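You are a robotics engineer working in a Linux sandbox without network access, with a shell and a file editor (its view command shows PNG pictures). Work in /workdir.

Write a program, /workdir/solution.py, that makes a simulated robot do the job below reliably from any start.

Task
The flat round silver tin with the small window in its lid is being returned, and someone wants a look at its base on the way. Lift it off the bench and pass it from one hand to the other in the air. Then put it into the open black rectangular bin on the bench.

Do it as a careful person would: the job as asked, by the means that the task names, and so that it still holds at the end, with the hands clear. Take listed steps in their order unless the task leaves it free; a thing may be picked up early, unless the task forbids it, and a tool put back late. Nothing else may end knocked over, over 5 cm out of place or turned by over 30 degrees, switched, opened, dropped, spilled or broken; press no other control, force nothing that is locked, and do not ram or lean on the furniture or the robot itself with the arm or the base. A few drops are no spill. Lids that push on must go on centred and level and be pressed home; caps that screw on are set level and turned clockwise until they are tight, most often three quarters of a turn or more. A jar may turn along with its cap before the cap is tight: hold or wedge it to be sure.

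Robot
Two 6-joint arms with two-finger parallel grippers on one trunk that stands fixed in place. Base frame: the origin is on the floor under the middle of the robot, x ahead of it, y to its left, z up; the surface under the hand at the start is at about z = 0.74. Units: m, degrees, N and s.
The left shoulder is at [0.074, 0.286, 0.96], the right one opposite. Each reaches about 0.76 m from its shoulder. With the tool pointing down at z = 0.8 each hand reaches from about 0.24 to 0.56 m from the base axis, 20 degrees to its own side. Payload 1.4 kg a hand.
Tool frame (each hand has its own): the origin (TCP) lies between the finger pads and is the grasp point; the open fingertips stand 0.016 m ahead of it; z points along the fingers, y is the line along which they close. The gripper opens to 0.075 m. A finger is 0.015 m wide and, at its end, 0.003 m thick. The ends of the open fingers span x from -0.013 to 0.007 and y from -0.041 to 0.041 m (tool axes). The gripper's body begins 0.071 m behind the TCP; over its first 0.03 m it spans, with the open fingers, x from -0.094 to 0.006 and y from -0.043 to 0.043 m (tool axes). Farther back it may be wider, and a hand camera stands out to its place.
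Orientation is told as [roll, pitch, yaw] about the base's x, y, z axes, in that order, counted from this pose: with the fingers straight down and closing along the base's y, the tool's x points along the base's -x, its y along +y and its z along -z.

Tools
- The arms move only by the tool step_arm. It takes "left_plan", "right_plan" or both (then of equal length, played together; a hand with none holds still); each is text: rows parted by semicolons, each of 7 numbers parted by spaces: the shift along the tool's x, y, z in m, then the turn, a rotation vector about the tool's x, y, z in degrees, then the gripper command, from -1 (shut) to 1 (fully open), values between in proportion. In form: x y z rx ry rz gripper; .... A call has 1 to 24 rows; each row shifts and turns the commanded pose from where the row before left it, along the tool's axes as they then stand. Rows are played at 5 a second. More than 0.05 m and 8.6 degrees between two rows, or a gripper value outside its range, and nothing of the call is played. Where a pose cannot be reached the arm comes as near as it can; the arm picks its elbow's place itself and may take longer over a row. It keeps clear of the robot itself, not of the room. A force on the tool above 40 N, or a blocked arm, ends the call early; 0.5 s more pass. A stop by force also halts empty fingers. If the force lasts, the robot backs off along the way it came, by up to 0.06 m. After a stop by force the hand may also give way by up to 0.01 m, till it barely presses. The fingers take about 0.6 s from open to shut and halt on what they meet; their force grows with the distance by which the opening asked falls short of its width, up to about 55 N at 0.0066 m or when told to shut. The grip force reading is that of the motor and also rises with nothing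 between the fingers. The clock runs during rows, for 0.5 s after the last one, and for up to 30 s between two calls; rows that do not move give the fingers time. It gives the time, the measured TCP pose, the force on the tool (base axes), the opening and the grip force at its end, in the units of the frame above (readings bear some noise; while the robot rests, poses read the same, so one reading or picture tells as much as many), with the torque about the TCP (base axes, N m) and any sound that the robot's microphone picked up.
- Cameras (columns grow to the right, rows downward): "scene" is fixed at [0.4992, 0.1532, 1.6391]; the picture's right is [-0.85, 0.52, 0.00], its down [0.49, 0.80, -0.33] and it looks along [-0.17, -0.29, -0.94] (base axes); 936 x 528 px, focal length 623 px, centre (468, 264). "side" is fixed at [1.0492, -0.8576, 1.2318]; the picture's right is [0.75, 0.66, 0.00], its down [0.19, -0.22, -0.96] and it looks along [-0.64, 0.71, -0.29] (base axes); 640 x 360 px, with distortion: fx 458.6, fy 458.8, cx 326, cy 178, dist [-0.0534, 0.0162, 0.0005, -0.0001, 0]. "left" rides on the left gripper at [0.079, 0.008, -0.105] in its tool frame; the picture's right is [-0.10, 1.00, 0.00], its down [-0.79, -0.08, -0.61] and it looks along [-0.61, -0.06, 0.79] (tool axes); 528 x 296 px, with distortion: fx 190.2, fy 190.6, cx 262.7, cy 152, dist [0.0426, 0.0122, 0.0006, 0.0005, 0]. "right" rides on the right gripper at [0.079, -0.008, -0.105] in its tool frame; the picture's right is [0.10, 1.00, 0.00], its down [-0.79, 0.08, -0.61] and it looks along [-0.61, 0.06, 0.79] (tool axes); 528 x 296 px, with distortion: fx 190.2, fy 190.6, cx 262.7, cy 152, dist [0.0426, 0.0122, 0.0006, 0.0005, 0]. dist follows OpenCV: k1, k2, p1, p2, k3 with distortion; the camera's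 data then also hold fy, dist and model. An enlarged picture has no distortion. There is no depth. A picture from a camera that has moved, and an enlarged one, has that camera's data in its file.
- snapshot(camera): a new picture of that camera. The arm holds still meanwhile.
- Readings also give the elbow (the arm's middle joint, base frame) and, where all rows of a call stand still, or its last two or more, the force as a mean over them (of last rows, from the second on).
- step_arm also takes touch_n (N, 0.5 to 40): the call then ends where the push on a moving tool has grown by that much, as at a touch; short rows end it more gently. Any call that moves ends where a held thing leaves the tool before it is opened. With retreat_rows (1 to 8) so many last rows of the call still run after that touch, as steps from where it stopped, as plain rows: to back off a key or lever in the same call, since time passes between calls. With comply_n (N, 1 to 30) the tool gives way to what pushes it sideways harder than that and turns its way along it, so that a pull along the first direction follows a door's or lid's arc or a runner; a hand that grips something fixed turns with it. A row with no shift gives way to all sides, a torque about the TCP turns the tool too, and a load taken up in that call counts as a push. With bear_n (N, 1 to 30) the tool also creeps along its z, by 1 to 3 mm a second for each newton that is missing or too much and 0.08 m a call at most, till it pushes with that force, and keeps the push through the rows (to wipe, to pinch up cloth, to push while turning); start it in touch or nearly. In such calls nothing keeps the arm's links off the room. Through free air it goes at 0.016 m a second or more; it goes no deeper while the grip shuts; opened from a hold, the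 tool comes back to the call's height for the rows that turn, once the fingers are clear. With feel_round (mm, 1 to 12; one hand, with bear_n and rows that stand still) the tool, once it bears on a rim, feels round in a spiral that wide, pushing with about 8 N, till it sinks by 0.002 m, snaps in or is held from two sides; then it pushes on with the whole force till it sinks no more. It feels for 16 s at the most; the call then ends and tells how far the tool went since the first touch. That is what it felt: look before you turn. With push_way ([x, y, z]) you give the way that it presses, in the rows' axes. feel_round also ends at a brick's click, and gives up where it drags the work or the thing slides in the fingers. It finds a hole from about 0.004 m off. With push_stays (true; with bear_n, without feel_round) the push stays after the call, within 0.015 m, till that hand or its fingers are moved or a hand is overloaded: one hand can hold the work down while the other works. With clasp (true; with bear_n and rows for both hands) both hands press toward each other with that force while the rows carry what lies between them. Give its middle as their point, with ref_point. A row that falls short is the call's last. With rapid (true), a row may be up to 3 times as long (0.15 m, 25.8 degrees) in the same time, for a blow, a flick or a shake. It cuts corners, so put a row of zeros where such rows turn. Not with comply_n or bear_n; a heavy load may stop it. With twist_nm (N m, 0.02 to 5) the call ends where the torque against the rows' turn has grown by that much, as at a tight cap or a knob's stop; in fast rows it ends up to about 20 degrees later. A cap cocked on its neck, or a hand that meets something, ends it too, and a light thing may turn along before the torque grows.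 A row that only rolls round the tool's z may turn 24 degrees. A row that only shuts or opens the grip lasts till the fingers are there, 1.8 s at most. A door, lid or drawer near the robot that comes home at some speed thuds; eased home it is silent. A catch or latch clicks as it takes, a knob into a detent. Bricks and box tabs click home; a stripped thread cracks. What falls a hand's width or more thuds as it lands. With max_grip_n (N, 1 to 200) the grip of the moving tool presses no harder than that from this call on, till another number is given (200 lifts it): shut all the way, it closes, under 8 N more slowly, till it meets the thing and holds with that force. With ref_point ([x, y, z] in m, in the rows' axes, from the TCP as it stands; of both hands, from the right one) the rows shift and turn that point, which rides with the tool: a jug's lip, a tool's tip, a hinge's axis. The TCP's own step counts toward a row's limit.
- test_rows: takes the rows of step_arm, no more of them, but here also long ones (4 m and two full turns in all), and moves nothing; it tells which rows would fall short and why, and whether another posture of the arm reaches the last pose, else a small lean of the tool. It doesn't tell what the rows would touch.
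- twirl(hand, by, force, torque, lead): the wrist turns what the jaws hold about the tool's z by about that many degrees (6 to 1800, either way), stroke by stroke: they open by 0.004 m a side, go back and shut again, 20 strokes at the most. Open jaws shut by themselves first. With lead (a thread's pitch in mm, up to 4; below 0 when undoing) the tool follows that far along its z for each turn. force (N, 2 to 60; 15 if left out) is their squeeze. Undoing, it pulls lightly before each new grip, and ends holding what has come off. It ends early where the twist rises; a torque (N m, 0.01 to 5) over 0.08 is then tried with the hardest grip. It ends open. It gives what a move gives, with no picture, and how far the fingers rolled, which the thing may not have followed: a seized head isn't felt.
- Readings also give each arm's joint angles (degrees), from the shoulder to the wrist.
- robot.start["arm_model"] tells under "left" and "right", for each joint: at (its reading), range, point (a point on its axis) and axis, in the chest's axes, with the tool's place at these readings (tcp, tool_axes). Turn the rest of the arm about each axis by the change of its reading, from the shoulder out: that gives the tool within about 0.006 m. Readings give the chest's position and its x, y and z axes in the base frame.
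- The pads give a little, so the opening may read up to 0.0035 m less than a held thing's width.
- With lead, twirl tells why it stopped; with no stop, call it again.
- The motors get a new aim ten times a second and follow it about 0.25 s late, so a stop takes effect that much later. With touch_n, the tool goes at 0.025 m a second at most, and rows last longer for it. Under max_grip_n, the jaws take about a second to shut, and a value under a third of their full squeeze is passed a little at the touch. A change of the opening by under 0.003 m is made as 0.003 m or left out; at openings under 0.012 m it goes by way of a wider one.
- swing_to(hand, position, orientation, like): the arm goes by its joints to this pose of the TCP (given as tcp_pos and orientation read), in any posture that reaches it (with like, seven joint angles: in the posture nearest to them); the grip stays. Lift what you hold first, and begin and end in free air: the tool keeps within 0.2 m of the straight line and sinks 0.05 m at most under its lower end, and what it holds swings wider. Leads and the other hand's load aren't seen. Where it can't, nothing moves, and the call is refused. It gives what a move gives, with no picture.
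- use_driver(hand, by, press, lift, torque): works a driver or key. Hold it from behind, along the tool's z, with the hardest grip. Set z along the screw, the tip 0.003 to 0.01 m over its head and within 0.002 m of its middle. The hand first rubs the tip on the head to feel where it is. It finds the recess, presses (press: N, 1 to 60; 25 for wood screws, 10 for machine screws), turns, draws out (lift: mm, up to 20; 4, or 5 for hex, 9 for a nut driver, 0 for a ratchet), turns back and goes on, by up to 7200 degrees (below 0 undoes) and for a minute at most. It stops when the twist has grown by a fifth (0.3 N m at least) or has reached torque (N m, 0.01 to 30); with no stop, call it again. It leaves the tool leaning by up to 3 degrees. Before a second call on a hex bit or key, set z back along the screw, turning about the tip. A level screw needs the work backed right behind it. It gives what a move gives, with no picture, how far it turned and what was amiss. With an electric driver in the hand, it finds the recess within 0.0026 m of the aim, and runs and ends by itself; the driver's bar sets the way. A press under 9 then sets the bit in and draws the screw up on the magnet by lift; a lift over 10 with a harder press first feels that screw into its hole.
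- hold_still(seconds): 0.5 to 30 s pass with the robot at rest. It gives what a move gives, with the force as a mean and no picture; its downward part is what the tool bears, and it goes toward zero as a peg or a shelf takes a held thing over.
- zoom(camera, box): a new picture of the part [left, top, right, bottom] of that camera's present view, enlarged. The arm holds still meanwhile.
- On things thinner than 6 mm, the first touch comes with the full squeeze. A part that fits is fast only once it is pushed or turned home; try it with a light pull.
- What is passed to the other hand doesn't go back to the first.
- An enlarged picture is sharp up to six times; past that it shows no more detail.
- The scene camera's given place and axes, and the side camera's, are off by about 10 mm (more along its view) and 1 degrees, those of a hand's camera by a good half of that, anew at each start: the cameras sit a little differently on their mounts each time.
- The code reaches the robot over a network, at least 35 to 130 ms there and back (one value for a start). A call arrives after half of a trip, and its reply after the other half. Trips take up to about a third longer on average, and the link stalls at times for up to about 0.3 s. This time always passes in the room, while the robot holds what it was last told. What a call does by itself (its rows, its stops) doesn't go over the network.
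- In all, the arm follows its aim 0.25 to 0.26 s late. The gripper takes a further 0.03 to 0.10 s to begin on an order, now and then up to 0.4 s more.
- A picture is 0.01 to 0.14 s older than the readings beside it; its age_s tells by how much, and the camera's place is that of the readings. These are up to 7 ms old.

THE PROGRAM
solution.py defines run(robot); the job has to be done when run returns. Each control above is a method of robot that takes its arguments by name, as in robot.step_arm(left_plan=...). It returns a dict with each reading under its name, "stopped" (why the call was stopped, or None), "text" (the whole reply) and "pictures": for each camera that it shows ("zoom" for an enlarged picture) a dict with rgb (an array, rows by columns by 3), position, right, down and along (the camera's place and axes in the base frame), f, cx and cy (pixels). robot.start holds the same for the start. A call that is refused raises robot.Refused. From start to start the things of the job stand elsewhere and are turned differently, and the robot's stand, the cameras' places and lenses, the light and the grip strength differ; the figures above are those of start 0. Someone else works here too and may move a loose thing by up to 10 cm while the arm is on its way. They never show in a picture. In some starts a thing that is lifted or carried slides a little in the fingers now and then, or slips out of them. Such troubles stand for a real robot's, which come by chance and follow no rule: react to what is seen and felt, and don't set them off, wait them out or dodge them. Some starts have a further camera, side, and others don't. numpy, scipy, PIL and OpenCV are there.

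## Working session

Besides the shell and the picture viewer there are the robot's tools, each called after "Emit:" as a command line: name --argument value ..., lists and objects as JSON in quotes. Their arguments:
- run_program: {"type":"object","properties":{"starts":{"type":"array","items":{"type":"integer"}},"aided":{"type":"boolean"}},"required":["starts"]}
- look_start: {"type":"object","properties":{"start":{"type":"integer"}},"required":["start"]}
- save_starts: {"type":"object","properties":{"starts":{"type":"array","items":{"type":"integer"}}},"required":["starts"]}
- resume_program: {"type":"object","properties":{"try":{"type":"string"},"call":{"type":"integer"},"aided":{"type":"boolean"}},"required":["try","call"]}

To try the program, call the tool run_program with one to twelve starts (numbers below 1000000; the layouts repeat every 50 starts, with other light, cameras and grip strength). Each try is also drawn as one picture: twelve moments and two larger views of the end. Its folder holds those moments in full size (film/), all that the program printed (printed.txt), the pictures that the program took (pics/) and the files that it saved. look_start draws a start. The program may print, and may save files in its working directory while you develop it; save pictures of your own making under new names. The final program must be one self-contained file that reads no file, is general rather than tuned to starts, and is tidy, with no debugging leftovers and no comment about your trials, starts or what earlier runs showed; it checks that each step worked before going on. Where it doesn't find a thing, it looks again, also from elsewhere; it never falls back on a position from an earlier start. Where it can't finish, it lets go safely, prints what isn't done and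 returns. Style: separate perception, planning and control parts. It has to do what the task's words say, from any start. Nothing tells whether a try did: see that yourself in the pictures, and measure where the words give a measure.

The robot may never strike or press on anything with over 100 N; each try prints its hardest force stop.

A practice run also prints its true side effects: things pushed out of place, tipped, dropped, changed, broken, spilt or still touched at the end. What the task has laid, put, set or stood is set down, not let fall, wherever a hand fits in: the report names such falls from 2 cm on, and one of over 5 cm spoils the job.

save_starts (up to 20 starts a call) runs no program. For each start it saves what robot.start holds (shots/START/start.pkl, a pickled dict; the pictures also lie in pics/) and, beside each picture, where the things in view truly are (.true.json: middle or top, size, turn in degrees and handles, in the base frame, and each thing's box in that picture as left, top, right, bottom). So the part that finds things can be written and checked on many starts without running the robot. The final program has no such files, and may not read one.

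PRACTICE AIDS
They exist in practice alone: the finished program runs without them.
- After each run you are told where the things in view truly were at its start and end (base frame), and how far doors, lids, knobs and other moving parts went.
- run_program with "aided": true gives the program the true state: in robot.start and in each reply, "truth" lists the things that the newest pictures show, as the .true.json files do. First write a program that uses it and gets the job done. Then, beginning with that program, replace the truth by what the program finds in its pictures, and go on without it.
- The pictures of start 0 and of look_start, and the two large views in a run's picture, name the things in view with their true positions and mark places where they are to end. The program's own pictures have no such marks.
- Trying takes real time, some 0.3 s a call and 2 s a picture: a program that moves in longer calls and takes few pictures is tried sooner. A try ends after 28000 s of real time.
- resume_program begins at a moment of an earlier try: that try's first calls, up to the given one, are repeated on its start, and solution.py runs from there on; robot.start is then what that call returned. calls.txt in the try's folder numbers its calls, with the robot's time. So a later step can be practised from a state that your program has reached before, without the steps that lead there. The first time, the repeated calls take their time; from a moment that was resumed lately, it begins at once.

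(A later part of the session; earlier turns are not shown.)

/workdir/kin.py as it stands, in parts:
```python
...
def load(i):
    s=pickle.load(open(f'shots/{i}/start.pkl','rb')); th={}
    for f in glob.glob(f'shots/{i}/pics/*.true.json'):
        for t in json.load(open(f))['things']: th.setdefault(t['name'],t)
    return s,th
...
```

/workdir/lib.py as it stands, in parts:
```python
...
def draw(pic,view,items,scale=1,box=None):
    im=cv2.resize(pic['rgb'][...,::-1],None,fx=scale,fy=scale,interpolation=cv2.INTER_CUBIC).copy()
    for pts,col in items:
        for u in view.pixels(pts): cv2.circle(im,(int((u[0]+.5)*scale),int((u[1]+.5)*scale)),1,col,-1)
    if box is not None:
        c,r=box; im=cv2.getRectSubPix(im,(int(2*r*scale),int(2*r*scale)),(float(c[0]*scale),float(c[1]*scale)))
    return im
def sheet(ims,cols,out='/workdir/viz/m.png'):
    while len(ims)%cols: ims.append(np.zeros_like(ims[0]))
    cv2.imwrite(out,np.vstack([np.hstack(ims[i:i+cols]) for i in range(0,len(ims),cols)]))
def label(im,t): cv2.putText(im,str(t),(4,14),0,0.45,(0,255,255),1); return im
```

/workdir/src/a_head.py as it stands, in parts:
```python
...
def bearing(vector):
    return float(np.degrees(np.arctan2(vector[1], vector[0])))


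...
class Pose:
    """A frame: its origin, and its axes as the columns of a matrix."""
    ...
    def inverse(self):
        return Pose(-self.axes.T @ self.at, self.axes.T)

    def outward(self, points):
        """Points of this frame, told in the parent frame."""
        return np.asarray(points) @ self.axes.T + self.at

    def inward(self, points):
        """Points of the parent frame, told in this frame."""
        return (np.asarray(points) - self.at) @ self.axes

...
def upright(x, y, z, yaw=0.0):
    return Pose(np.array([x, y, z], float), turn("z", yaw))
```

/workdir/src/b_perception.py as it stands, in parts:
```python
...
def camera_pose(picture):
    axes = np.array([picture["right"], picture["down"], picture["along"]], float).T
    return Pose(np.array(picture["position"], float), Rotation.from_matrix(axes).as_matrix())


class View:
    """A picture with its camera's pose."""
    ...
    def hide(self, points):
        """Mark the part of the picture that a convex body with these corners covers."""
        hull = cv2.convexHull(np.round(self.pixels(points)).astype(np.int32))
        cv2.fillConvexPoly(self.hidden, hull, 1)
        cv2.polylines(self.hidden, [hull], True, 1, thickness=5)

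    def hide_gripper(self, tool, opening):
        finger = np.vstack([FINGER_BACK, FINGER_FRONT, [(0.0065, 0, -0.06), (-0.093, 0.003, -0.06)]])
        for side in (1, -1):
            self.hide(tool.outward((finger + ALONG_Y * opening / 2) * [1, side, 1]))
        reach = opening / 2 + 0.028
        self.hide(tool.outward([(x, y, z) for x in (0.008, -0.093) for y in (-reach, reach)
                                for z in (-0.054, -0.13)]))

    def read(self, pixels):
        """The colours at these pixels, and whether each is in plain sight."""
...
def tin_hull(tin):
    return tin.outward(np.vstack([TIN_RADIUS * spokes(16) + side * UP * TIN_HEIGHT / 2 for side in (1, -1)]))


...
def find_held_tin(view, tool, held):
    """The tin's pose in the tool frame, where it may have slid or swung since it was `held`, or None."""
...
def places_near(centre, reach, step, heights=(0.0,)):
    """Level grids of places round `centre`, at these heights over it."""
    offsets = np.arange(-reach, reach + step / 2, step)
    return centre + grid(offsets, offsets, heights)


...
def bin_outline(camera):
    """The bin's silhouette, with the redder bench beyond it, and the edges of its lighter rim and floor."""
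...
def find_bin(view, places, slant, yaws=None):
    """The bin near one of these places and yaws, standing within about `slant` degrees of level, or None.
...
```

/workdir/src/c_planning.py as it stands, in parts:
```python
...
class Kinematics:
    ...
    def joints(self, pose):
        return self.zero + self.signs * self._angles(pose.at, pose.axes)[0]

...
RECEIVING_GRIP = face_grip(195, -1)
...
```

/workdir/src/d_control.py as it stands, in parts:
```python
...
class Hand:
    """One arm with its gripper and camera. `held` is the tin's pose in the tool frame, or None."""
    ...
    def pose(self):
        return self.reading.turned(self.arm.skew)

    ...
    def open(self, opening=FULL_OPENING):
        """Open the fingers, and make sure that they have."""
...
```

Emit:
run_program --starts '[601,604,608,614,615,618,621,627,628,630,631,648]'

```text
start 601: the program ran to its end; ended at 131 s after 91 calls; force stops 0; side effects: desiccant tin was let fall 3 cm into its place; picture: runs/030_start601/film.png
truly, at the start (base frame, m): desiccant tin middle [0.488, -0.237, 0.752], turned 61.0 degrees; returns bin middle [0.435, 0.135, 0.775], turned 115.0 degrees; lithium cell middle [0.568, -0.32, 0.749], turned -83.0 degrees; lithium cell middle [0.612, -0.32, 0.749], turned -88.0 degrees; keystone jack middle [0.566, -0.42, 0.755], turned -98.0 degrees; keystone jack middle [0.567, -0.451, 0.755], turned -107.0 degrees; lithium cell middle [0.656, -0.32, 0.749], turned -93.0 degrees; keystone jack middle [0.618, -0.422, 0.755], turned -108.0 degrees; keystone jack middle [0.571, -0.487, 0.755], turned -114.0 degrees; keystone jack middle [0.616, -0.455, 0.755], turned -97.0 degrees
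truly, at the end (base frame, m): desiccant tin middle [0.399, 0.142, 0.777], turned -100.0 degrees; returns bin middle [0.435, 0.135, 0.775], turned 115.0 degrees; white test lead middle [0.551, 0.374, 0.743]; lithium cell middle [0.568, -0.32, 0.749], turned -83.0 degrees; keystone jack middle [0.566, -0.42, 0.755], turned -98.0 degrees; keystone jack middle [0.567, -0.451, 0.755], turned -107.0 degrees; lithium cell middle [0.612, -0.32, 0.749], turned -88.0 degrees; keystone jack middle [0.571, -0.487, 0.755], turned -114.0 degrees; white lead first plug middle [0.572, 0.498, 0.746], turned 0.0 degrees; green test lead middle [0.621, 0.374, 0.743]; keystone jack middle [0.618, -0.422, 0.755], turned -108.0 degrees; keystone jack middle [0.616, -0.455, 0.755], turned -97.0 degrees; jacks bin middle [0.615, -0.46, 0.762], turned -90.0 degrees; green lead second plug middle [0.602, 0.523, 0.746], turned 0.0 degrees; lithium cell middle [0.656, -0.32, 0.749], turned -93.0 degrees; keystone jack middle [0.62, -0.491, 0.755], turned -65.0 degrees
truly, parts that move: cell tester test button slides from 0 (shut) to 3 (open) mm: -0 at the start, -0 to -0 on the way, -0 at the end; insert press power switch turns from -24 (shut) to 24 (open) degrees: -24 at the start, -24 to -24 on the way, -24 at the end; insert press handle slides from 0 (shut) to 62 (open) mm: -0 at the start, -0 to -0 on the way, -0 at the end
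Setback: the tin has moved.
Setback: the bin has moved.
Setback: the bin was not where it had been seen.
Setback: the tin is not yet seen in the bin.
Can't go on: no tin is to be seen lying within reach.
Not done: putting it in the bin

start 604: the program ran to its end; ended at 94 s after 71 calls; force stops 0; side effects: none; picture: runs/030_start604/film.png
truly, at the start (base frame, m): desiccant tin middle [0.447, -0.308, 0.752], turned -118.0 degrees; returns bin middle [0.421, 0.12, 0.775], turned -82.0 degrees; lithium cell middle [0.568, -0.37, 0.749], turned -83.0 degrees; lithium cell middle [0.612, -0.37, 0.749], turned -88.0 degrees; keystone jack middle [0.566, -0.47, 0.755], turned -98.0 degrees; keystone jack middle [0.567, -0.501, 0.755], turned -107.0 degrees; lithium cell middle [0.656, -0.37, 0.749], turned -93.0 degrees
truly, at the end (base frame, m): desiccant tin middle [0.485, 0.099, 0.756], turned 97.0 degrees; returns bin middle [0.421, 0.12, 0.775], turned -82.0 degrees; white test lead middle [0.551, 0.324, 0.743]; lithium cell middle [0.568, -0.37, 0.749], turned -83.0 degrees; keystone jack middle [0.566, -0.47, 0.755], turned -98.0 degrees; lithium cell middle [0.612, -0.37, 0.749], turned -88.0 degrees; keystone jack middle [0.567, -0.501, 0.755], turned -107.0 degrees; green test lead middle [0.621, 0.324, 0.743]; green lead second plug middle [0.602, 0.473, 0.746], turned 0.0 degrees; keystone jack middle [0.571, -0.537, 0.755], turned -114.0 degrees; keystone jack middle [0.618, -0.472, 0.755], turned -108.0 degrees; lithium cell middle [0.656, -0.37, 0.749], turned -93.0 degrees; keystone jack middle [0.616, -0.505, 0.755], turned -97.0 degrees; jacks bin middle [0.615, -0.51, 0.762], turned -90.0 degrees; green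 lead first plug middle [0.642, 0.448, 0.746], turned 0.0 degrees; keystone jack middle [0.62, -0.541, 0.755], turned -65.0 degrees
truly, parts that move: insert press power switch turns from -24 (shut) to 24 (open) degrees: -24 at the start, -24 to -24 on the way, -24 at the end; insert press handle slides from 0 (shut) to 62 (open) mm: -0 at the start, -0 to -0 on the way, -0 at the end
Setback: the tin has moved.
Done: the tin was passed from hand to hand and lies in the bin.

start 608: the program ran to its end; ended at 92 s after 69 calls; force stops 0; side effects: none; picture: runs/030_start608/film.png
truly, at the start (base frame, m): desiccant tin middle [0.424, -0.207, 0.752], turned 100.0 degrees; returns bin middle [0.523, 0.111, 0.775], turned 104.0 degrees; keystone jack middle [0.521, -0.437, 0.755], turned -114.0 degrees; keystone jack middle [0.517, -0.401, 0.755], turned -107.0 degrees; keystone jack middle [0.516, -0.37, 0.755], turned -98.0 degrees; keystone jack middle [0.57, -0.441, 0.755], turned -65.0 degrees; jacks bin middle [0.565, -0.41, 0.762], turned -90.0 degrees; keystone jack middle [0.566, -0.405, 0.755], turned -97.0 degrees; dead cells bin middle [0.565, -0.555, 0.762], turned -90.0 degrees; keystone jack middle [0.568, -0.372, 0.755], turned -108.0 degrees; lithium cell middle [0.518, -0.27, 0.749], turned -83.0 degrees
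truly, at the end (base frame, m): desiccant tin middle [0.574, 0.112, 0.756], turned -84.0 degrees; returns bin middle [0.523, 0.111, 0.775], turned 104.0 degrees; keystone jack middle [0.516, -0.37, 0.755], turned -98.0 degrees; keystone jack middle [0.517, -0.401, 0.755], turned -107.0 degrees; lithium cell middle [0.518, -0.27, 0.749], turned -83.0 degrees; white test lead middle [0.501, 0.424, 0.743]; keystone jack middle [0.521, -0.437, 0.755], turned -114.0 degrees; keystone jack middle [0.568, -0.372, 0.755], turned -108.0 degrees; lithium cell middle [0.562, -0.27, 0.749], turned -88.0 degrees; keystone jack middle [0.566, -0.405, 0.755], turned -97.0 degrees; jacks bin middle [0.565, -0.41, 0.762], turned -90.0 degrees; keystone jack middle [0.57, -0.441, 0.755], turned -65.0 degrees; green test lead middle [0.571, 0.424, 0.743]; lithium cell middle [0.606, -0.27, 0.749], turned -93.0 degrees; white lead first plug middle [0.522, 0.548, 0.746], turned 0.0 degrees; dead cells bin middle [0.565, -0.555, 0.762], turned -90.0 degrees
truly, parts that move: cell tester test button slides from 0 (shut) to 3 (open) mm: -0 at the start, -0 to -0 on the way, -0 at the end; insert press power switch turns from -24 (shut) to 24 (open) degrees: -24 at the start, -24 to -24 on the way, -24 at the end; insert press handle slides from 0 (shut) to 62 (open) mm: -0 at the start, -0 to -0 on the way, -0 at the end
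Setback: the tin slipped out of the right hand.
Done: the tin was passed from hand to hand and lies in the bin.

start 614: the program ran to its end; ended at 131 s after 89 calls; force stops 0; side effects: none; picture: runs/030_start614/film.png
truly, at the start (base frame, m): desiccant tin middle [0.618, -0.155, 0.752], turned 98.0 degrees; returns bin middle [0.453, 0.071, 0.775], turned 79.0 degrees; lithium cell middle [0.568, -0.32, 0.749], turned -83.0 degrees; lithium cell middle [0.612, -0.32, 0.749], turned -88.0 degrees; keystone jack middle [0.566, -0.42, 0.755], turned -98.0 degrees
truly, at the end (base frame, m): desiccant tin middle [0.453, 0.069, 0.756], turned 162.0 degrees; returns bin middle [0.453, 0.071, 0.775], turned 79.0 degrees; white test lead middle [0.551, 0.374, 0.743]; lithium cell middle [0.568, -0.32, 0.749], turned -83.0 degrees; keystone jack middle [0.566, -0.42, 0.755], turned -98.0 degrees; keystone jack middle [0.567, -0.451, 0.755], turned -107.0 degrees; white lead second plug middle [0.532, 0.523, 0.746], turned 0.0 degrees; lithium cell middle [0.612, -0.32, 0.749], turned -88.0 degrees; keystone jack middle [0.571, -0.487, 0.755], turned -114.0 degrees; white lead first plug middle [0.572, 0.498, 0.746], turned 0.0 degrees; green test lead middle [0.621, 0.374, 0.743]; keystone jack middle [0.618, -0.422, 0.755], turned -108.0 degrees; keystone jack middle [0.616, -0.455, 0.755], turned -97.0 degrees; jacks bin middle [0.615, -0.46, 0.762], turned -90.0 degrees; lithium cell middle [0.656, -0.32, 0.749], turned -93.0 degrees; keystone jack middle [0.62, -0.491, 0.755], turned -65.0 degrees
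truly, parts that move: insert press power switch turns from -24 (shut) to 24 (open) degrees: -24 at the start, -24 to -24 on the way, -24 at the end; cell tester test button slides from 0 (shut) to 3 (open) mm: -0 at the start, -0 to -0 on the way, -0 at the end; insert press handle slides from 0 (shut) to 62 (open) mm: -0 at the start, -0 to -0 on the way, -0 at the end
Setback: the tin has moved.
Setback: the tin slipped out of the left hand.
Done: the tin was passed from hand to hand and lies in the bin.

start 615: the program ran to its end; ended at 79 s after 60 calls; force stops 0; side effects: none; picture: runs/030_start615/film.png
truly, at the start (base frame, m): desiccant tin middle [0.644, -0.152, 0.752], turned -54.0 degrees; returns bin middle [0.555, 0.098, 0.775], turned 101.0 degrees; lithium cell middle [0.618, -0.27, 0.749], turned -83.0 degrees
truly, at the end (base frame, m): desiccant tin middle [0.615, 0.092, 0.756], turned 113.0 degrees; returns bin middle [0.555, 0.098, 0.775], turned 101.0 degrees; keystone jack middle [0.616, -0.37, 0.755], turned -98.0 degrees; keystone jack middle [0.617, -0.401, 0.755], turned -107.0 degrees; lithium cell middle [0.618, -0.27, 0.749], turned -83.0 degrees; white test lead middle [0.601, 0.424, 0.743]; keystone jack middle [0.621, -0.438, 0.755], turned -114.0 degrees; keystone jack middle [0.668, -0.372, 0.755], turned -108.0 degrees; lithium cell middle [0.662, -0.27, 0.749], turned -88.0 degrees; keystone jack middle [0.666, -0.405, 0.755], turned -97.0 degrees; jacks bin middle [0.665, -0.41, 0.762], turned -90.0 degrees; keystone jack middle [0.67, -0.441, 0.755], turned -65.0 degrees; white lead second plug middle [0.582, 0.573, 0.746], turned 0.0 degrees; green test lead middle [0.671, 0.424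, 0.743]; white lead first plug middle [0.622, 0.548, 0.746], turned 0.0 degrees; lithium cell middle [0.706, -0.27, 0.749], turned -93.0 degrees
truly, parts that move: cell tester test button slides from 0 (shut) to 3 (open) mm: -0 at the start, -0 to -0 on the way, -0 at the end; insert press power switch turns from -24 (shut) to 24 (open) degrees: -24 at the start, -24 to -24 on the way, -24 at the end; insert press handle slides from 0 (shut) to 62 (open) mm: -0 at the start, -0 to -0 on the way, -0 at the end
Done: the tin was passed from hand to hand and lies in the bin.

start 618: the program ran to its end; ended at 84 s after 64 calls; force stops 0; side effects: none; picture: runs/030_start618/film.png
truly, at the start (base frame, m): desiccant tin middle [0.673, -0.221, 0.752], turned 149.0 degrees; returns bin middle [0.518, 0.011, 0.775], turned 98.0 degrees
truly, at the end (base frame, m): desiccant tin middle [0.549, 0.001, 0.756], turned -42.0 degrees; returns bin middle [0.518, 0.011, 0.775], turned 98.0 degrees; white test lead middle [0.601, 0.324, 0.743]; lithium cell middle [0.618, -0.37, 0.749], turned -83.0 degrees; keystone jack middle [0.616, -0.47, 0.755], turned -98.0 degrees; white lead first plug middle [0.622, 0.448, 0.746], turned 0.0 degrees; keystone jack middle [0.617, -0.501, 0.755], turned -107.0 degrees; lithium cell middle [0.662, -0.37, 0.749], turned -88.0 degrees; green test lead middle [0.671, 0.324, 0.743]; keystone jack middle [0.621, -0.538, 0.755], turned -114.0 degrees; green lead second plug middle [0.652, 0.473, 0.746], turned 0.0 degrees; keystone jack middle [0.668, -0.472, 0.755], turned -108.0 degrees; keystone jack middle [0.666, -0.505, 0.755], turned -97.0 degrees; lithium cell middle [0.706, -0.37, 0.749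], turned -93.0 degrees; jacks bin middle [0.665, -0.51, 0.762], turned -90.0 degrees; green lead first plug middle [0.692, 0.448, 0.746], turned 0.0 degrees
truly, parts that move: insert press power switch turns from -24 (shut) to 24 (open) degrees: -24 at the start, -24 to -24 on the way, -24 at the end; cell tester test button slides from 0 (shut) to 3 (open) mm: -0 at the start, -0 to -0 on the way, -0 at the end; insert press handle slides from 0 (shut) to 62 (open) mm: -0 at the start, -0 to -0 on the way, -0 at the end
Done: the tin was passed from hand to hand and lies in the bin.

start 621: the program ran to its end; ended at 97 s after 71 calls; force stops 0; side effects: none; picture: runs/030_start621/film.png
truly, at the start (base frame, m): desiccant tin middle [0.715, -0.154, 0.752], turned -21.0 degrees; returns bin middle [0.528, 0.139, 0.775], turned 46.0 degrees; keystone jack middle [0.621, -0.437, 0.755], turned -114.0 degrees; keystone jack middle [0.617, -0.401, 0.755], turned -107.0 degrees; keystone jack middle [0.616, -0.37, 0.755], turned -98.0 degrees
truly, at the end (base frame, m): desiccant tin middle [0.569, 0.109, 0.756], turned 119.0 degrees; returns bin middle [0.528, 0.139, 0.775], turned 46.0 degrees; keystone jack middle [0.616, -0.37, 0.755], turned -98.0 degrees; keystone jack middle [0.617, -0.401, 0.755], turned -107.0 degrees; lithium cell middle [0.618, -0.27, 0.749], turned -83.0 degrees; white test lead middle [0.601, 0.424, 0.743]; keystone jack middle [0.621, -0.437, 0.755], turned -114.0 degrees; keystone jack middle [0.668, -0.372, 0.755], turned -108.0 degrees; lithium cell middle [0.662, -0.27, 0.749], turned -88.0 degrees; keystone jack middle [0.666, -0.404, 0.755], turned -97.0 degrees; jacks bin middle [0.665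, -0.41, 0.762], turned -90.0 degrees; keystone jack middle [0.67, -0.441, 0.755], turned -65.0 degrees; white lead second plug middle [0.582, 0.573, 0.746], turned 0.0 degrees; green test lead middle [0.671, 0.424, 0.743]; white lead first plug middle [0.622, 0.548, 0.746], turned 0.0 degrees; lithium cell middle [0.706, -0.27, 0.749], turned -93.0 degrees
truly, parts that move: cell tester test button slides from 0 (shut) to 3 (open) mm: -0 at the start, -0 to -0 on the way, -0 at the end; insert press power switch turns from -24 (shut) to 24 (open) degrees: -24 at the start, -24 to -24 on the way, -24 at the end; insert press handle slides from 0 (shut) to 62 (open) mm: -0 at the start, -0 to -0 on the way, -0 at the end
Setback: the tin has moved.
Done: the tin was passed from hand to hand and lies in the bin.

start 627: the program ran to its end; ended at 84 s after 60 calls; force stops 0; side effects: none; picture: runs/030_start627/film.png
truly, at the start (base frame, m): desiccant tin middle [0.493, -0.056, 0.752], turned 141.0 degrees; returns bin middle [0.476, 0.151, 0.775], turned -80.0 degrees; keystone jack middle [0.567, -0.401, 0.755], turned -107.0 degrees; keystone jack middle [0.571, -0.437, 0.755], turned -114.0 degrees; keystone jack middle [0.566, -0.37, 0.755], turned -98.0 degrees; keystone jack middle [0.616, -0.405, 0.755], turned -97.0 degrees; jacks bin middle [0.615, -0.41, 0.762], turned -90.0 degrees; lithium cell middle [0.568, -0.27, 0.749], turned -83.0 degrees; keystone jack middle [0.62, -0.441, 0.755], turned -65.0 degrees; keystone jack middle [0.618, -0.372, 0.755], turned -108.0 degrees; dead cells bin middle [0.615, -0.555, 0.762], turned -90.0 degrees
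truly, at the end (base frame, m): desiccant tin middle [0.519, 0.147, 0.756], turned -67.0 degrees; returns bin middle [0.476, 0.151, 0.775], turned -80.0 degrees; keystone jack middle [0.566, -0.37, 0.755], turned -98.0 degrees; keystone jack middle [0.567, -0.401, 0.755], turned -107.0 degrees; lithium cell middle [0.568, -0.27, 0.749], turned -83.0 degrees; white test lead middle [0.551, 0.424, 0.743]; keystone jack middle [0.571, -0.437, 0.755], turned -114.0 degrees; keystone jack middle [0.618, -0.372, 0.755], turned -108.0 degrees; lithium cell middle [0.612, -0.27, 0.749], turned -88.0 degrees; keystone jack middle [0.616, -0.405, 0.755], turned -97.0 degrees; jacks bin middle [0.615, -0.41, 0.762], turned -90.0 degrees; green test lead middle [0.621, 0.424, 0.743]; white lead second plug middle [0.532, 0.573, 0.746], turned 0.0 degrees; white lead first plug middle [0.572, 0.548, 0.746], turned 0.0 degrees; lithium cell middle [0.656, -0.27, 0.749], turned -93.0 degrees; dead cells bin middle [0.615, -0.555, 0.762], turned -90.0 degrees
truly, parts that move: insert press power switch turns from -24 (shut) to 24 (open) degrees: -24 at the start, -24 to -24 on the way, -24 at the end; cell tester test button slides from 0 (shut) to 3 (open) mm: -0 at the start, -0 to -0 on the way, -0 at the end; insert press handle slides from 0 (shut) to 62 (open) mm: -0 at the start, -0 to -0 on the way, -0 at the end
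Done: the tin was passed from hand to hand and lies in the bin.

start 628: the program ran to its end; ended at 84 s after 64 calls; force stops 0; side effects: none; picture: runs/030_start628/film.png
truly, at the start (base frame, m): desiccant tin middle [0.63, -0.157, 0.752], turned -25.0 degrees; returns bin middle [0.503, 0.114, 0.775], turned -62.0 degrees; keystone jack middle [0.567, -0.451, 0.755], turned -107.0 degrees; keystone jack middle [0.566, -0.42, 0.755], turned -98.0 degrees; keystone jack middle [0.571, -0.487, 0.755], turned -114.0 degrees; lithium cell middle [0.568, -0.32, 0.749], turned -83.0 degrees; keystone jack middle [0.616, -0.454, 0.755], turned -97.0 degrees; jacks bin middle [0.615, -0.46, 0.762], turned -90.0 degrees; keystone jack middle [0.62, -0.491, 0.755], turned -65.0 degrees; keystone jack middle [0.618, -0.422, 0.755], turned -108.0 degrees
truly, at the end (base frame, m): desiccant tin middle [0.556, 0.121, 0.756], turned 134.0 degrees; returns bin middle [0.503, 0.114, 0.775], turned -62.0 degrees; white test lead middle [0.551, 0.374, 0.743]; lithium cell middle [0.568, -0.32, 0.749], turned -83.0 degrees; keystone jack middle [0.566, -0.42, 0.755], turned -98.0 degrees; keystone jack middle [0.567, -0.451, 0.755], turned -107.0 degrees; lithium cell middle [0.612, -0.32, 0.749], turned -88.0 degrees; keystone jack middle [0.571, -0.487, 0.755], turned -114.0 degrees; white lead second plug middle [0.532, 0.523, 0.746], turned 0.0 degrees; keystone jack middle [0.618, -0.422, 0.755], turned -108.0 degrees; white lead first plug middle [0.572, 0.498, 0.746], turned 0.0 degrees; green test lead middle [0.621, 0.374, 0.743]; keystone jack middle [0.616, -0.454, 0.755], turned -97.0 degrees; jacks bin middle [0.615, -0.46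, 0.762], turned -90.0 degrees; lithium cell middle [0.656, -0.32, 0.749], turned -93.0 degrees; keystone jack middle [0.62, -0.491, 0.755], turned -65.0 degrees
truly, parts that move: insert press power switch turns from -24 (shut) to 24 (open) degrees: -24 at the start, -24 to -24 on the way, -24 at the end; cell tester test button slides from 0 (shut) to 3 (open) mm: -0 at the start, -0 to -0 on the way, -0 at the end; insert press handle slides from 0 (shut) to 62 (open) mm: -0 at the start, -0 to -0 on the way, -0 at the end
Done: the tin was passed from hand to hand and lies in the bin.

start 630: the program ran to its end; ended at 102 s after 76 calls; force stops 0; side effects: none; picture: runs/030_start630/film.png
truly, at the start (base frame, m): desiccant tin middle [0.572, -0.059, 0.752], turned -157.0 degrees; returns bin middle [0.454, 0.165, 0.775], turned 80.0 degrees; lithium cell middle [0.568, -0.32, 0.749], turned -83.0 degrees; white test lead middle [0.551, 0.374, 0.743]; lithium cell middle [0.612, -0.32, 0.749], turned -88.0 degrees
truly, at the end (base frame, m): desiccant tin middle [0.499, 0.152, 0.756], turned -22.0 degrees; returns bin middle [0.454, 0.165, 0.775], turned 80.0 degrees; white test lead middle [0.551, 0.374, 0.743]; lithium cell middle [0.568, -0.32, 0.749], turned -83.0 degrees; keystone jack middle [0.566, -0.42, 0.755], turned -98.0 degrees; keystone jack middle [0.567, -0.451, 0.755], turned -107.0 degrees; white lead second plug middle [0.532, 0.523, 0.746], turned 0.0 degrees; lithium cell middle [0.612, -0.32, 0.749], turned -88.0 degrees; keystone jack middle [0.571, -0.487, 0.755], turned -114.0 degrees; white lead first plug middle [0.572, 0.498, 0.746], turned 0.0 degrees; green test lead middle [0.621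, 0.374, 0.743]; keystone jack middle [0.618, -0.422, 0.755], turned -108.0 degrees; jacks bin middle [0.615, -0.46, 0.762], turned -90.0 degrees; lithium cell middle [0.656, -0.32, 0.749], turned -93.0 degrees; keystone jack middle [0.62, -0.491, 0.755], turned -65.0 degrees; green lead second plug middle [0.602, 0.523, 0.746], turned 0.0 degrees
truly, parts that move: insert press power switch turns from -24 (shut) to 24 (open) degrees: -24 at the start, -24 to -24 on the way, -24 at the end; insert press handle slides from 0 (shut) to 62 (open) mm: -0 at the start, -0 to -0 on the way, -0 at the end; cell tester test button slides from 0 (shut) to 3 (open) mm: -0 at the start, -0 to -0 on the way, -0 at the end
Setback: the tin slipped out of the right hand.
Done: the tin was passed from hand to hand and lies in the bin.

start 631: the program ran to its end; ended at 81 s after 58 calls; force stops 0; side effects: none; picture: runs/030_start631/film.png
truly, at the start (base frame, m): desiccant tin middle [0.517, -0.238, 0.752], turned 112.0 degrees; returns bin middle [0.539, 0.089, 0.775], turned 101.0 degrees
truly, at the end (base frame, m): desiccant tin middle [0.586, 0.098, 0.756], turned -83.0 degrees; returns bin middle [0.539, 0.089, 0.775], turned 101.0 degrees; white test lead middle [0.601, 0.374, 0.743]; lithium cell middle [0.618, -0.32, 0.749], turned -83.0 degrees; keystone jack middle [0.616, -0.42, 0.755], turned -98.0 degrees; keystone jack middle [0.617, -0.451, 0.755], turned -107.0 degrees; white lead second plug middle [0.582, 0.523, 0.746], turned 0.0 degrees; keystone jack middle [0.621, -0.488, 0.755], turned -114.0 degrees; lithium cell middle [0.662, -0.32, 0.749], turned -88.0 degrees; white lead first plug middle [0.622, 0.498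, 0.746], turned 0.0 degrees; keystone jack middle [0.668, -0.422, 0.755], turned -108.0 degrees; green test lead middle [0.671, 0.374, 0.743]; keystone jack middle [0.666, -0.455, 0.755], turned -97.0 degrees; jacks bin middle [0.665, -0.46, 0.762], turned -90.0 degrees; keystone jack middle [0.67, -0.491, 0.755], turned -65.0 degrees; lithium cell middle [0.706, -0.32, 0.749], turned -93.0 degrees
truly, parts that move: insert press power switch turns from -24 (shut) to 24 (open) degrees: -24 at the start, -24 to -24 on the way, -24 at the end; insert press handle slides from 0 (shut) to 62 (open) mm: -0 at the start, -0 to -0 on the way, -0 at the end
Done: the tin was passed from hand to hand and lies in the bin.

start 648: the program ran to its end; ended at 78 s after 59 calls; force stops 0; side effects: none; picture: runs/030_start648/film.png
truly, at the start (base frame, m): desiccant tin middle [0.605, -0.137, 0.752], turned 37.0 degrees; returns bin middle [0.526, 0.124, 0.775], turned 87.0 degrees; keystone jack middle [0.566, -0.47, 0.755], turned -98.0 degrees; keystone jack middle [0.567, -0.501, 0.755], turned -107.0 degrees; keystone jack middle [0.571, -0.537, 0.755], turned -114.0 degrees; lithium cell middle [0.568, -0.37, 0.749], turned -83.0 degrees; keystone jack middle [0.616, -0.505, 0.755], turned -97.0 degrees; keystone jack middle [0.618, -0.472, 0.755], turned -108.0 degrees; jacks bin middle [0.615, -0.51, 0.762], turned -90.0 degrees; keystone jack middle [0.62, -0.541, 0.755], turned -65.0 degrees; lithium cell middle [0.612, -0.37, 0.749], turned -88.0 degrees
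truly, at the end (base frame, m): desiccant tin middle [0.567, 0.116, 0.756], turned -159.0 degrees; returns bin middle [0.526, 0.124, 0.775], turned 87.0 degrees; white test lead middle [0.551, 0.324, 0.743]; lithium cell middle [0.568, -0.37, 0.749], turned -83.0 degrees; white lead second plug middle [0.532, 0.473, 0.746], turned 0.0 degrees; keystone jack middle [0.566, -0.47, 0.755], turned -98.0 degrees; white lead first plug middle [0.572, 0.448, 0.746], turned 0.0 degrees; lithium cell middle [0.612, -0.37, 0.749], turned -88.0 degrees; keystone jack middle [0.567, -0.501, 0.755], turned -107.0 degrees; green test lead middle [0.621, 0.324, 0.743]; green lead second plug middle [0.602, 0.473, 0.746], turned 0.0 degrees; keystone jack middle [0.571, -0.537, 0.755], turned -114.0 degrees; keystone jack middle [0.618, -0.472, 0.755], turned -108.0 degrees; lithium cell middle [0.656, -0.37, 0.749], turned -93.0 degrees; keystone jack middle [0.616, -0.505, 0.755], turned -97.0 degrees; green lead first plug middle [0.642, 0.448, 0.746], turned 0.0 degrees
truly, parts that move: insert press power switch turns from -24 (shut) to 24 (open) degrees: -24 at the start, -24 to -24 on the way, -24 at the end; insert press handle slides from 0 (shut) to 62 (open) mm: -0 at the start, -0 to -0 on the way, -0 at the end; cell tester test button slides from 0 (shut) to 3 (open) mm: -0 at the start, -0 to -0 on the way, -0 at the end
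Done: the tin was passed from hand to hand and lies in the bin.
```

View /workdir/runs/030_start601/film.png

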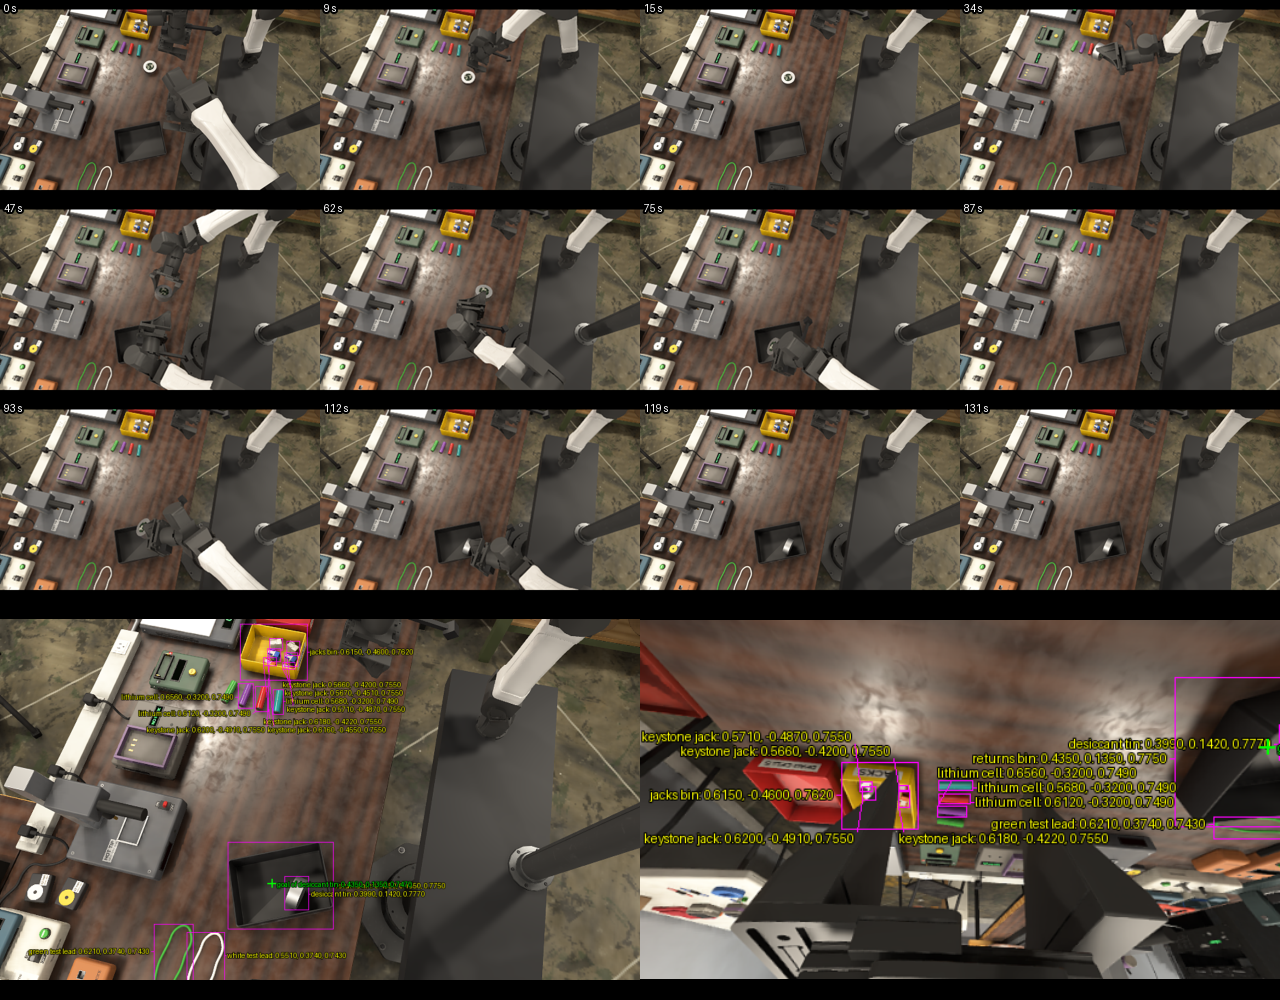

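View /workdir/runs/030_start614/film.png

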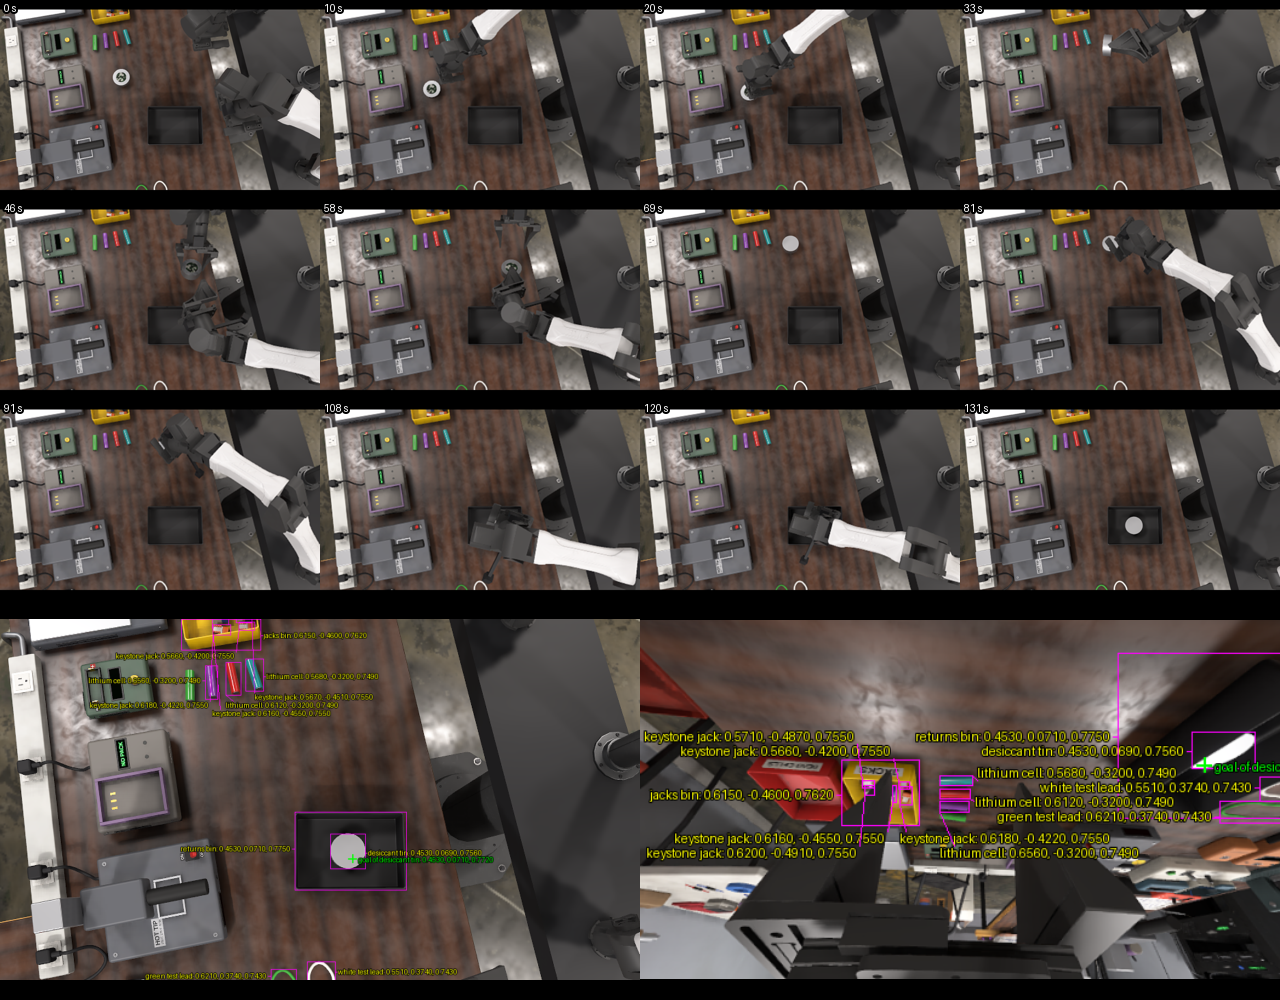

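```bash
cd /workdir && cp solution.py final_v2.py && ls runs/030_start601/pics | grep png | tr '\n' ' '; echo; sed -n '48,$p' runs/030_start601/calls.txt | tr '\n' ';'; echo; ls runs/030_start614/pics | grep png | tr '\n' ' '; echo;  sed -n '48,$p' runs/030_start614/calls.txt | tr '\n' ';'
```

```text
000_left.png 000_right.png 000_scene.png 000_side.png 003_scene.png 005_right.png 011_right.png 015_scene.png 017_right.png 021_right.png 023_right.png 030_right.png 038_right.png 041_left.png 045_left.png 047_left.png 049_left.png 058_left.png 062_left.png 067_left.png 071_left.png 073_left.png 076_scene.png 079_left.png 085_left.png 087_left.png 097_left.png 100_scene.png 101_side.png 102_right.png 104_right.png 107_left.png 109_left.png 
48 63.1 s hold_still;49 63.2 s snapshot;50 64.2 s step_arm;51 69.1 s step_arm;52 69.3 s snapshot;53 72.7 s step_arm;54 73.8 s step_arm;55 74.6 s step_arm;56 74.8 s snapshot;57 76.8 s step_arm;58 79.7 s step_arm;59 79.8 s snapshot;60 82.3 s step_arm;61 82.5 s snapshot;62 87.0 s step_arm;63 87.2 s snapshot;64 92.7 s step_arm;65 92.9 s snapshot;66 96.8 s step_arm;67 97.8 s step_arm;68 98.7 s step_arm;69 99.5 s step_arm;70 99.6 s snapshot;71 102.3 s step_arm;72 102.5 s snapshot;73 105.0 s step_arm;74 106.6 s step_arm;75 108.4 s step_arm;76 109.2 s step_arm;77 110.3 s step_arm;78 112.3 s step_arm;79 114.2 s step_arm;80 114.3 s snapshot;81 118.8 s step_arm;82 118.9 s snapshot;83 120.4 s snapshot;84 121.3 s snapshot;85 123.6 s step_arm;86 123.7 s snapshot;87 126.1 s step_arm;88 126.2 s snapshot;89 128.5 s step_arm;90 128.7 s snapshot;91 131.1 s step_arm;
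000_left.png 000_right.png 000_scene.png 000_side.png 003_scene.png 005_right.png 008_right.png 011_scene.png 013_right.png 016_right.png 018_right.png 025_right.png 033_right.png 036_left.png 041_left.png 043_left.png 045_left.png 055_left.png 059_scene.png 062_left.png 067_left.png 070_left.png 080_left.png 085_left.png 089_left.png 092_left.png 105_left.png 
48 66.1 s step_arm;49 69.0 s step_arm;50 69.1 s snapshot;51 74.7 s step_arm;52 74.8 s snapshot;53 76.9 s step_arm;54 77.7 s step_arm;55 78.5 s step_arm;56 79.3 s step_arm;57 79.4 s snapshot;58 80.5 s hold_still;59 80.7 s snapshot;60 82.9 s step_arm;61 83.9 s step_arm;62 84.9 s step_arm;63 86.0 s step_arm;64 87.3 s step_arm;65 88.4 s hold_still;66 89.6 s step_arm;67 91.0 s step_arm;68 91.1 s snapshot;69 92.3 s step_arm;70 100.2 s step_arm;71 100.3 s snapshot;72 107.7 s step_arm;73 108.7 s step_arm;74 108.8 s snapshot;75 111.3 s step_arm;76 112.2 s step_arm;77 112.3 s snapshot;78 114.1 s step_arm;79 115.7 s step_arm;80 116.5 s step_arm;81 117.4 s step_arm;82 119.2 s step_arm;83 120.2 s step_arm;84 121.0 s step_arm;85 122.0 s step_arm;86 123.9 s step_arm;87 125.8 s step_arm;88 125.9 s snapshot;89 130.8 s step_arm;
```

```bash
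cd /workdir && cat > t54.py <<'E'
import json, sys
import lib
from lib import *
from PIL import Image
exec(open('src/d_control.py').read())
N=[]
lib.note=lambda w,**k: N.append((w,k))
d='runs/030_start601/pics/'
def pic(n):
    p=json.load(open(d+n+'.json')); p['rgb']=np.array(Image.open(d+n+'.png').convert('RGB')); return p
start=pickle.load(open('shots/601/start.pkl','rb'))
class R: pass
R.start=start
h=Hand(R,'left'); print('mount',(h.told_mount.inverse()*h.mount).at*1e3)
b=upright(.435,.135,.74,115)
held=Pose(np.array([-.0015,0,.019]), RECEIVING_GRIP.axes.T)
ims=[]
for n in ('062_left','067_left','071_left','073_left','079_left','085_left','087_left','097_left'):
    p=pic(n)
    h.reading=camera_pose(p)*h.told_mount.inverse(); h.opening=.0246 if n<'097' else .0546; h.arm.skew=np.eye(3)
    v=View(p,h.pose*h.mount); v.hide_gripper(h.pose,h.opening)
    if n<'097':
        held=find_held_tin(v,h.pose,held) or held
        v.hide(tin_hull(h.pose*held))
    N.clear()
    seen=find_bin(v,places_near(b.at,.05,.01),5.0,bearing(b.axes[:,0])+np.arange(-8,9,4))
    print(n,'tool',h.pose.at*1e3,'z',h.pose.axes[:,2]*57.3,'held',held.at*1e3,'q',h.arm.joints(h.pose))
    for w,k in N: print('    ',k['fit'].pose.at*1e3,k['fit'].pose.axes[:,2]*57.3,'yaw %.0f sight %.2f fit %.2f like %.2f'%(bearing(k['fit'].pose.axes[:,0]),k['fit'].in_sight,k['fit'].fitting,k['likeness']),'<<<' if k['fit'].pose is seen else '')
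    items=[(b.outward(bin_outline(b.inward(v.pose.at)).points),(0,0,255))]
    if seen: items.append((seen.outward(bin_outline(seen.inward(v.pose.at)).points),(0,255,0)))
    ims.append(label(draw(p,v,items),n))
sheet(ims,3,'viz/h601.png')
E
echo
```

```text
(no output)
```

Emit:
save_starts --starts '[601]'

```text
shots/601: start.pkl, pics/000_scene.true.json, pics/000_right.true.json, pics/000_left.true.json, pics/000_side.true.json
```

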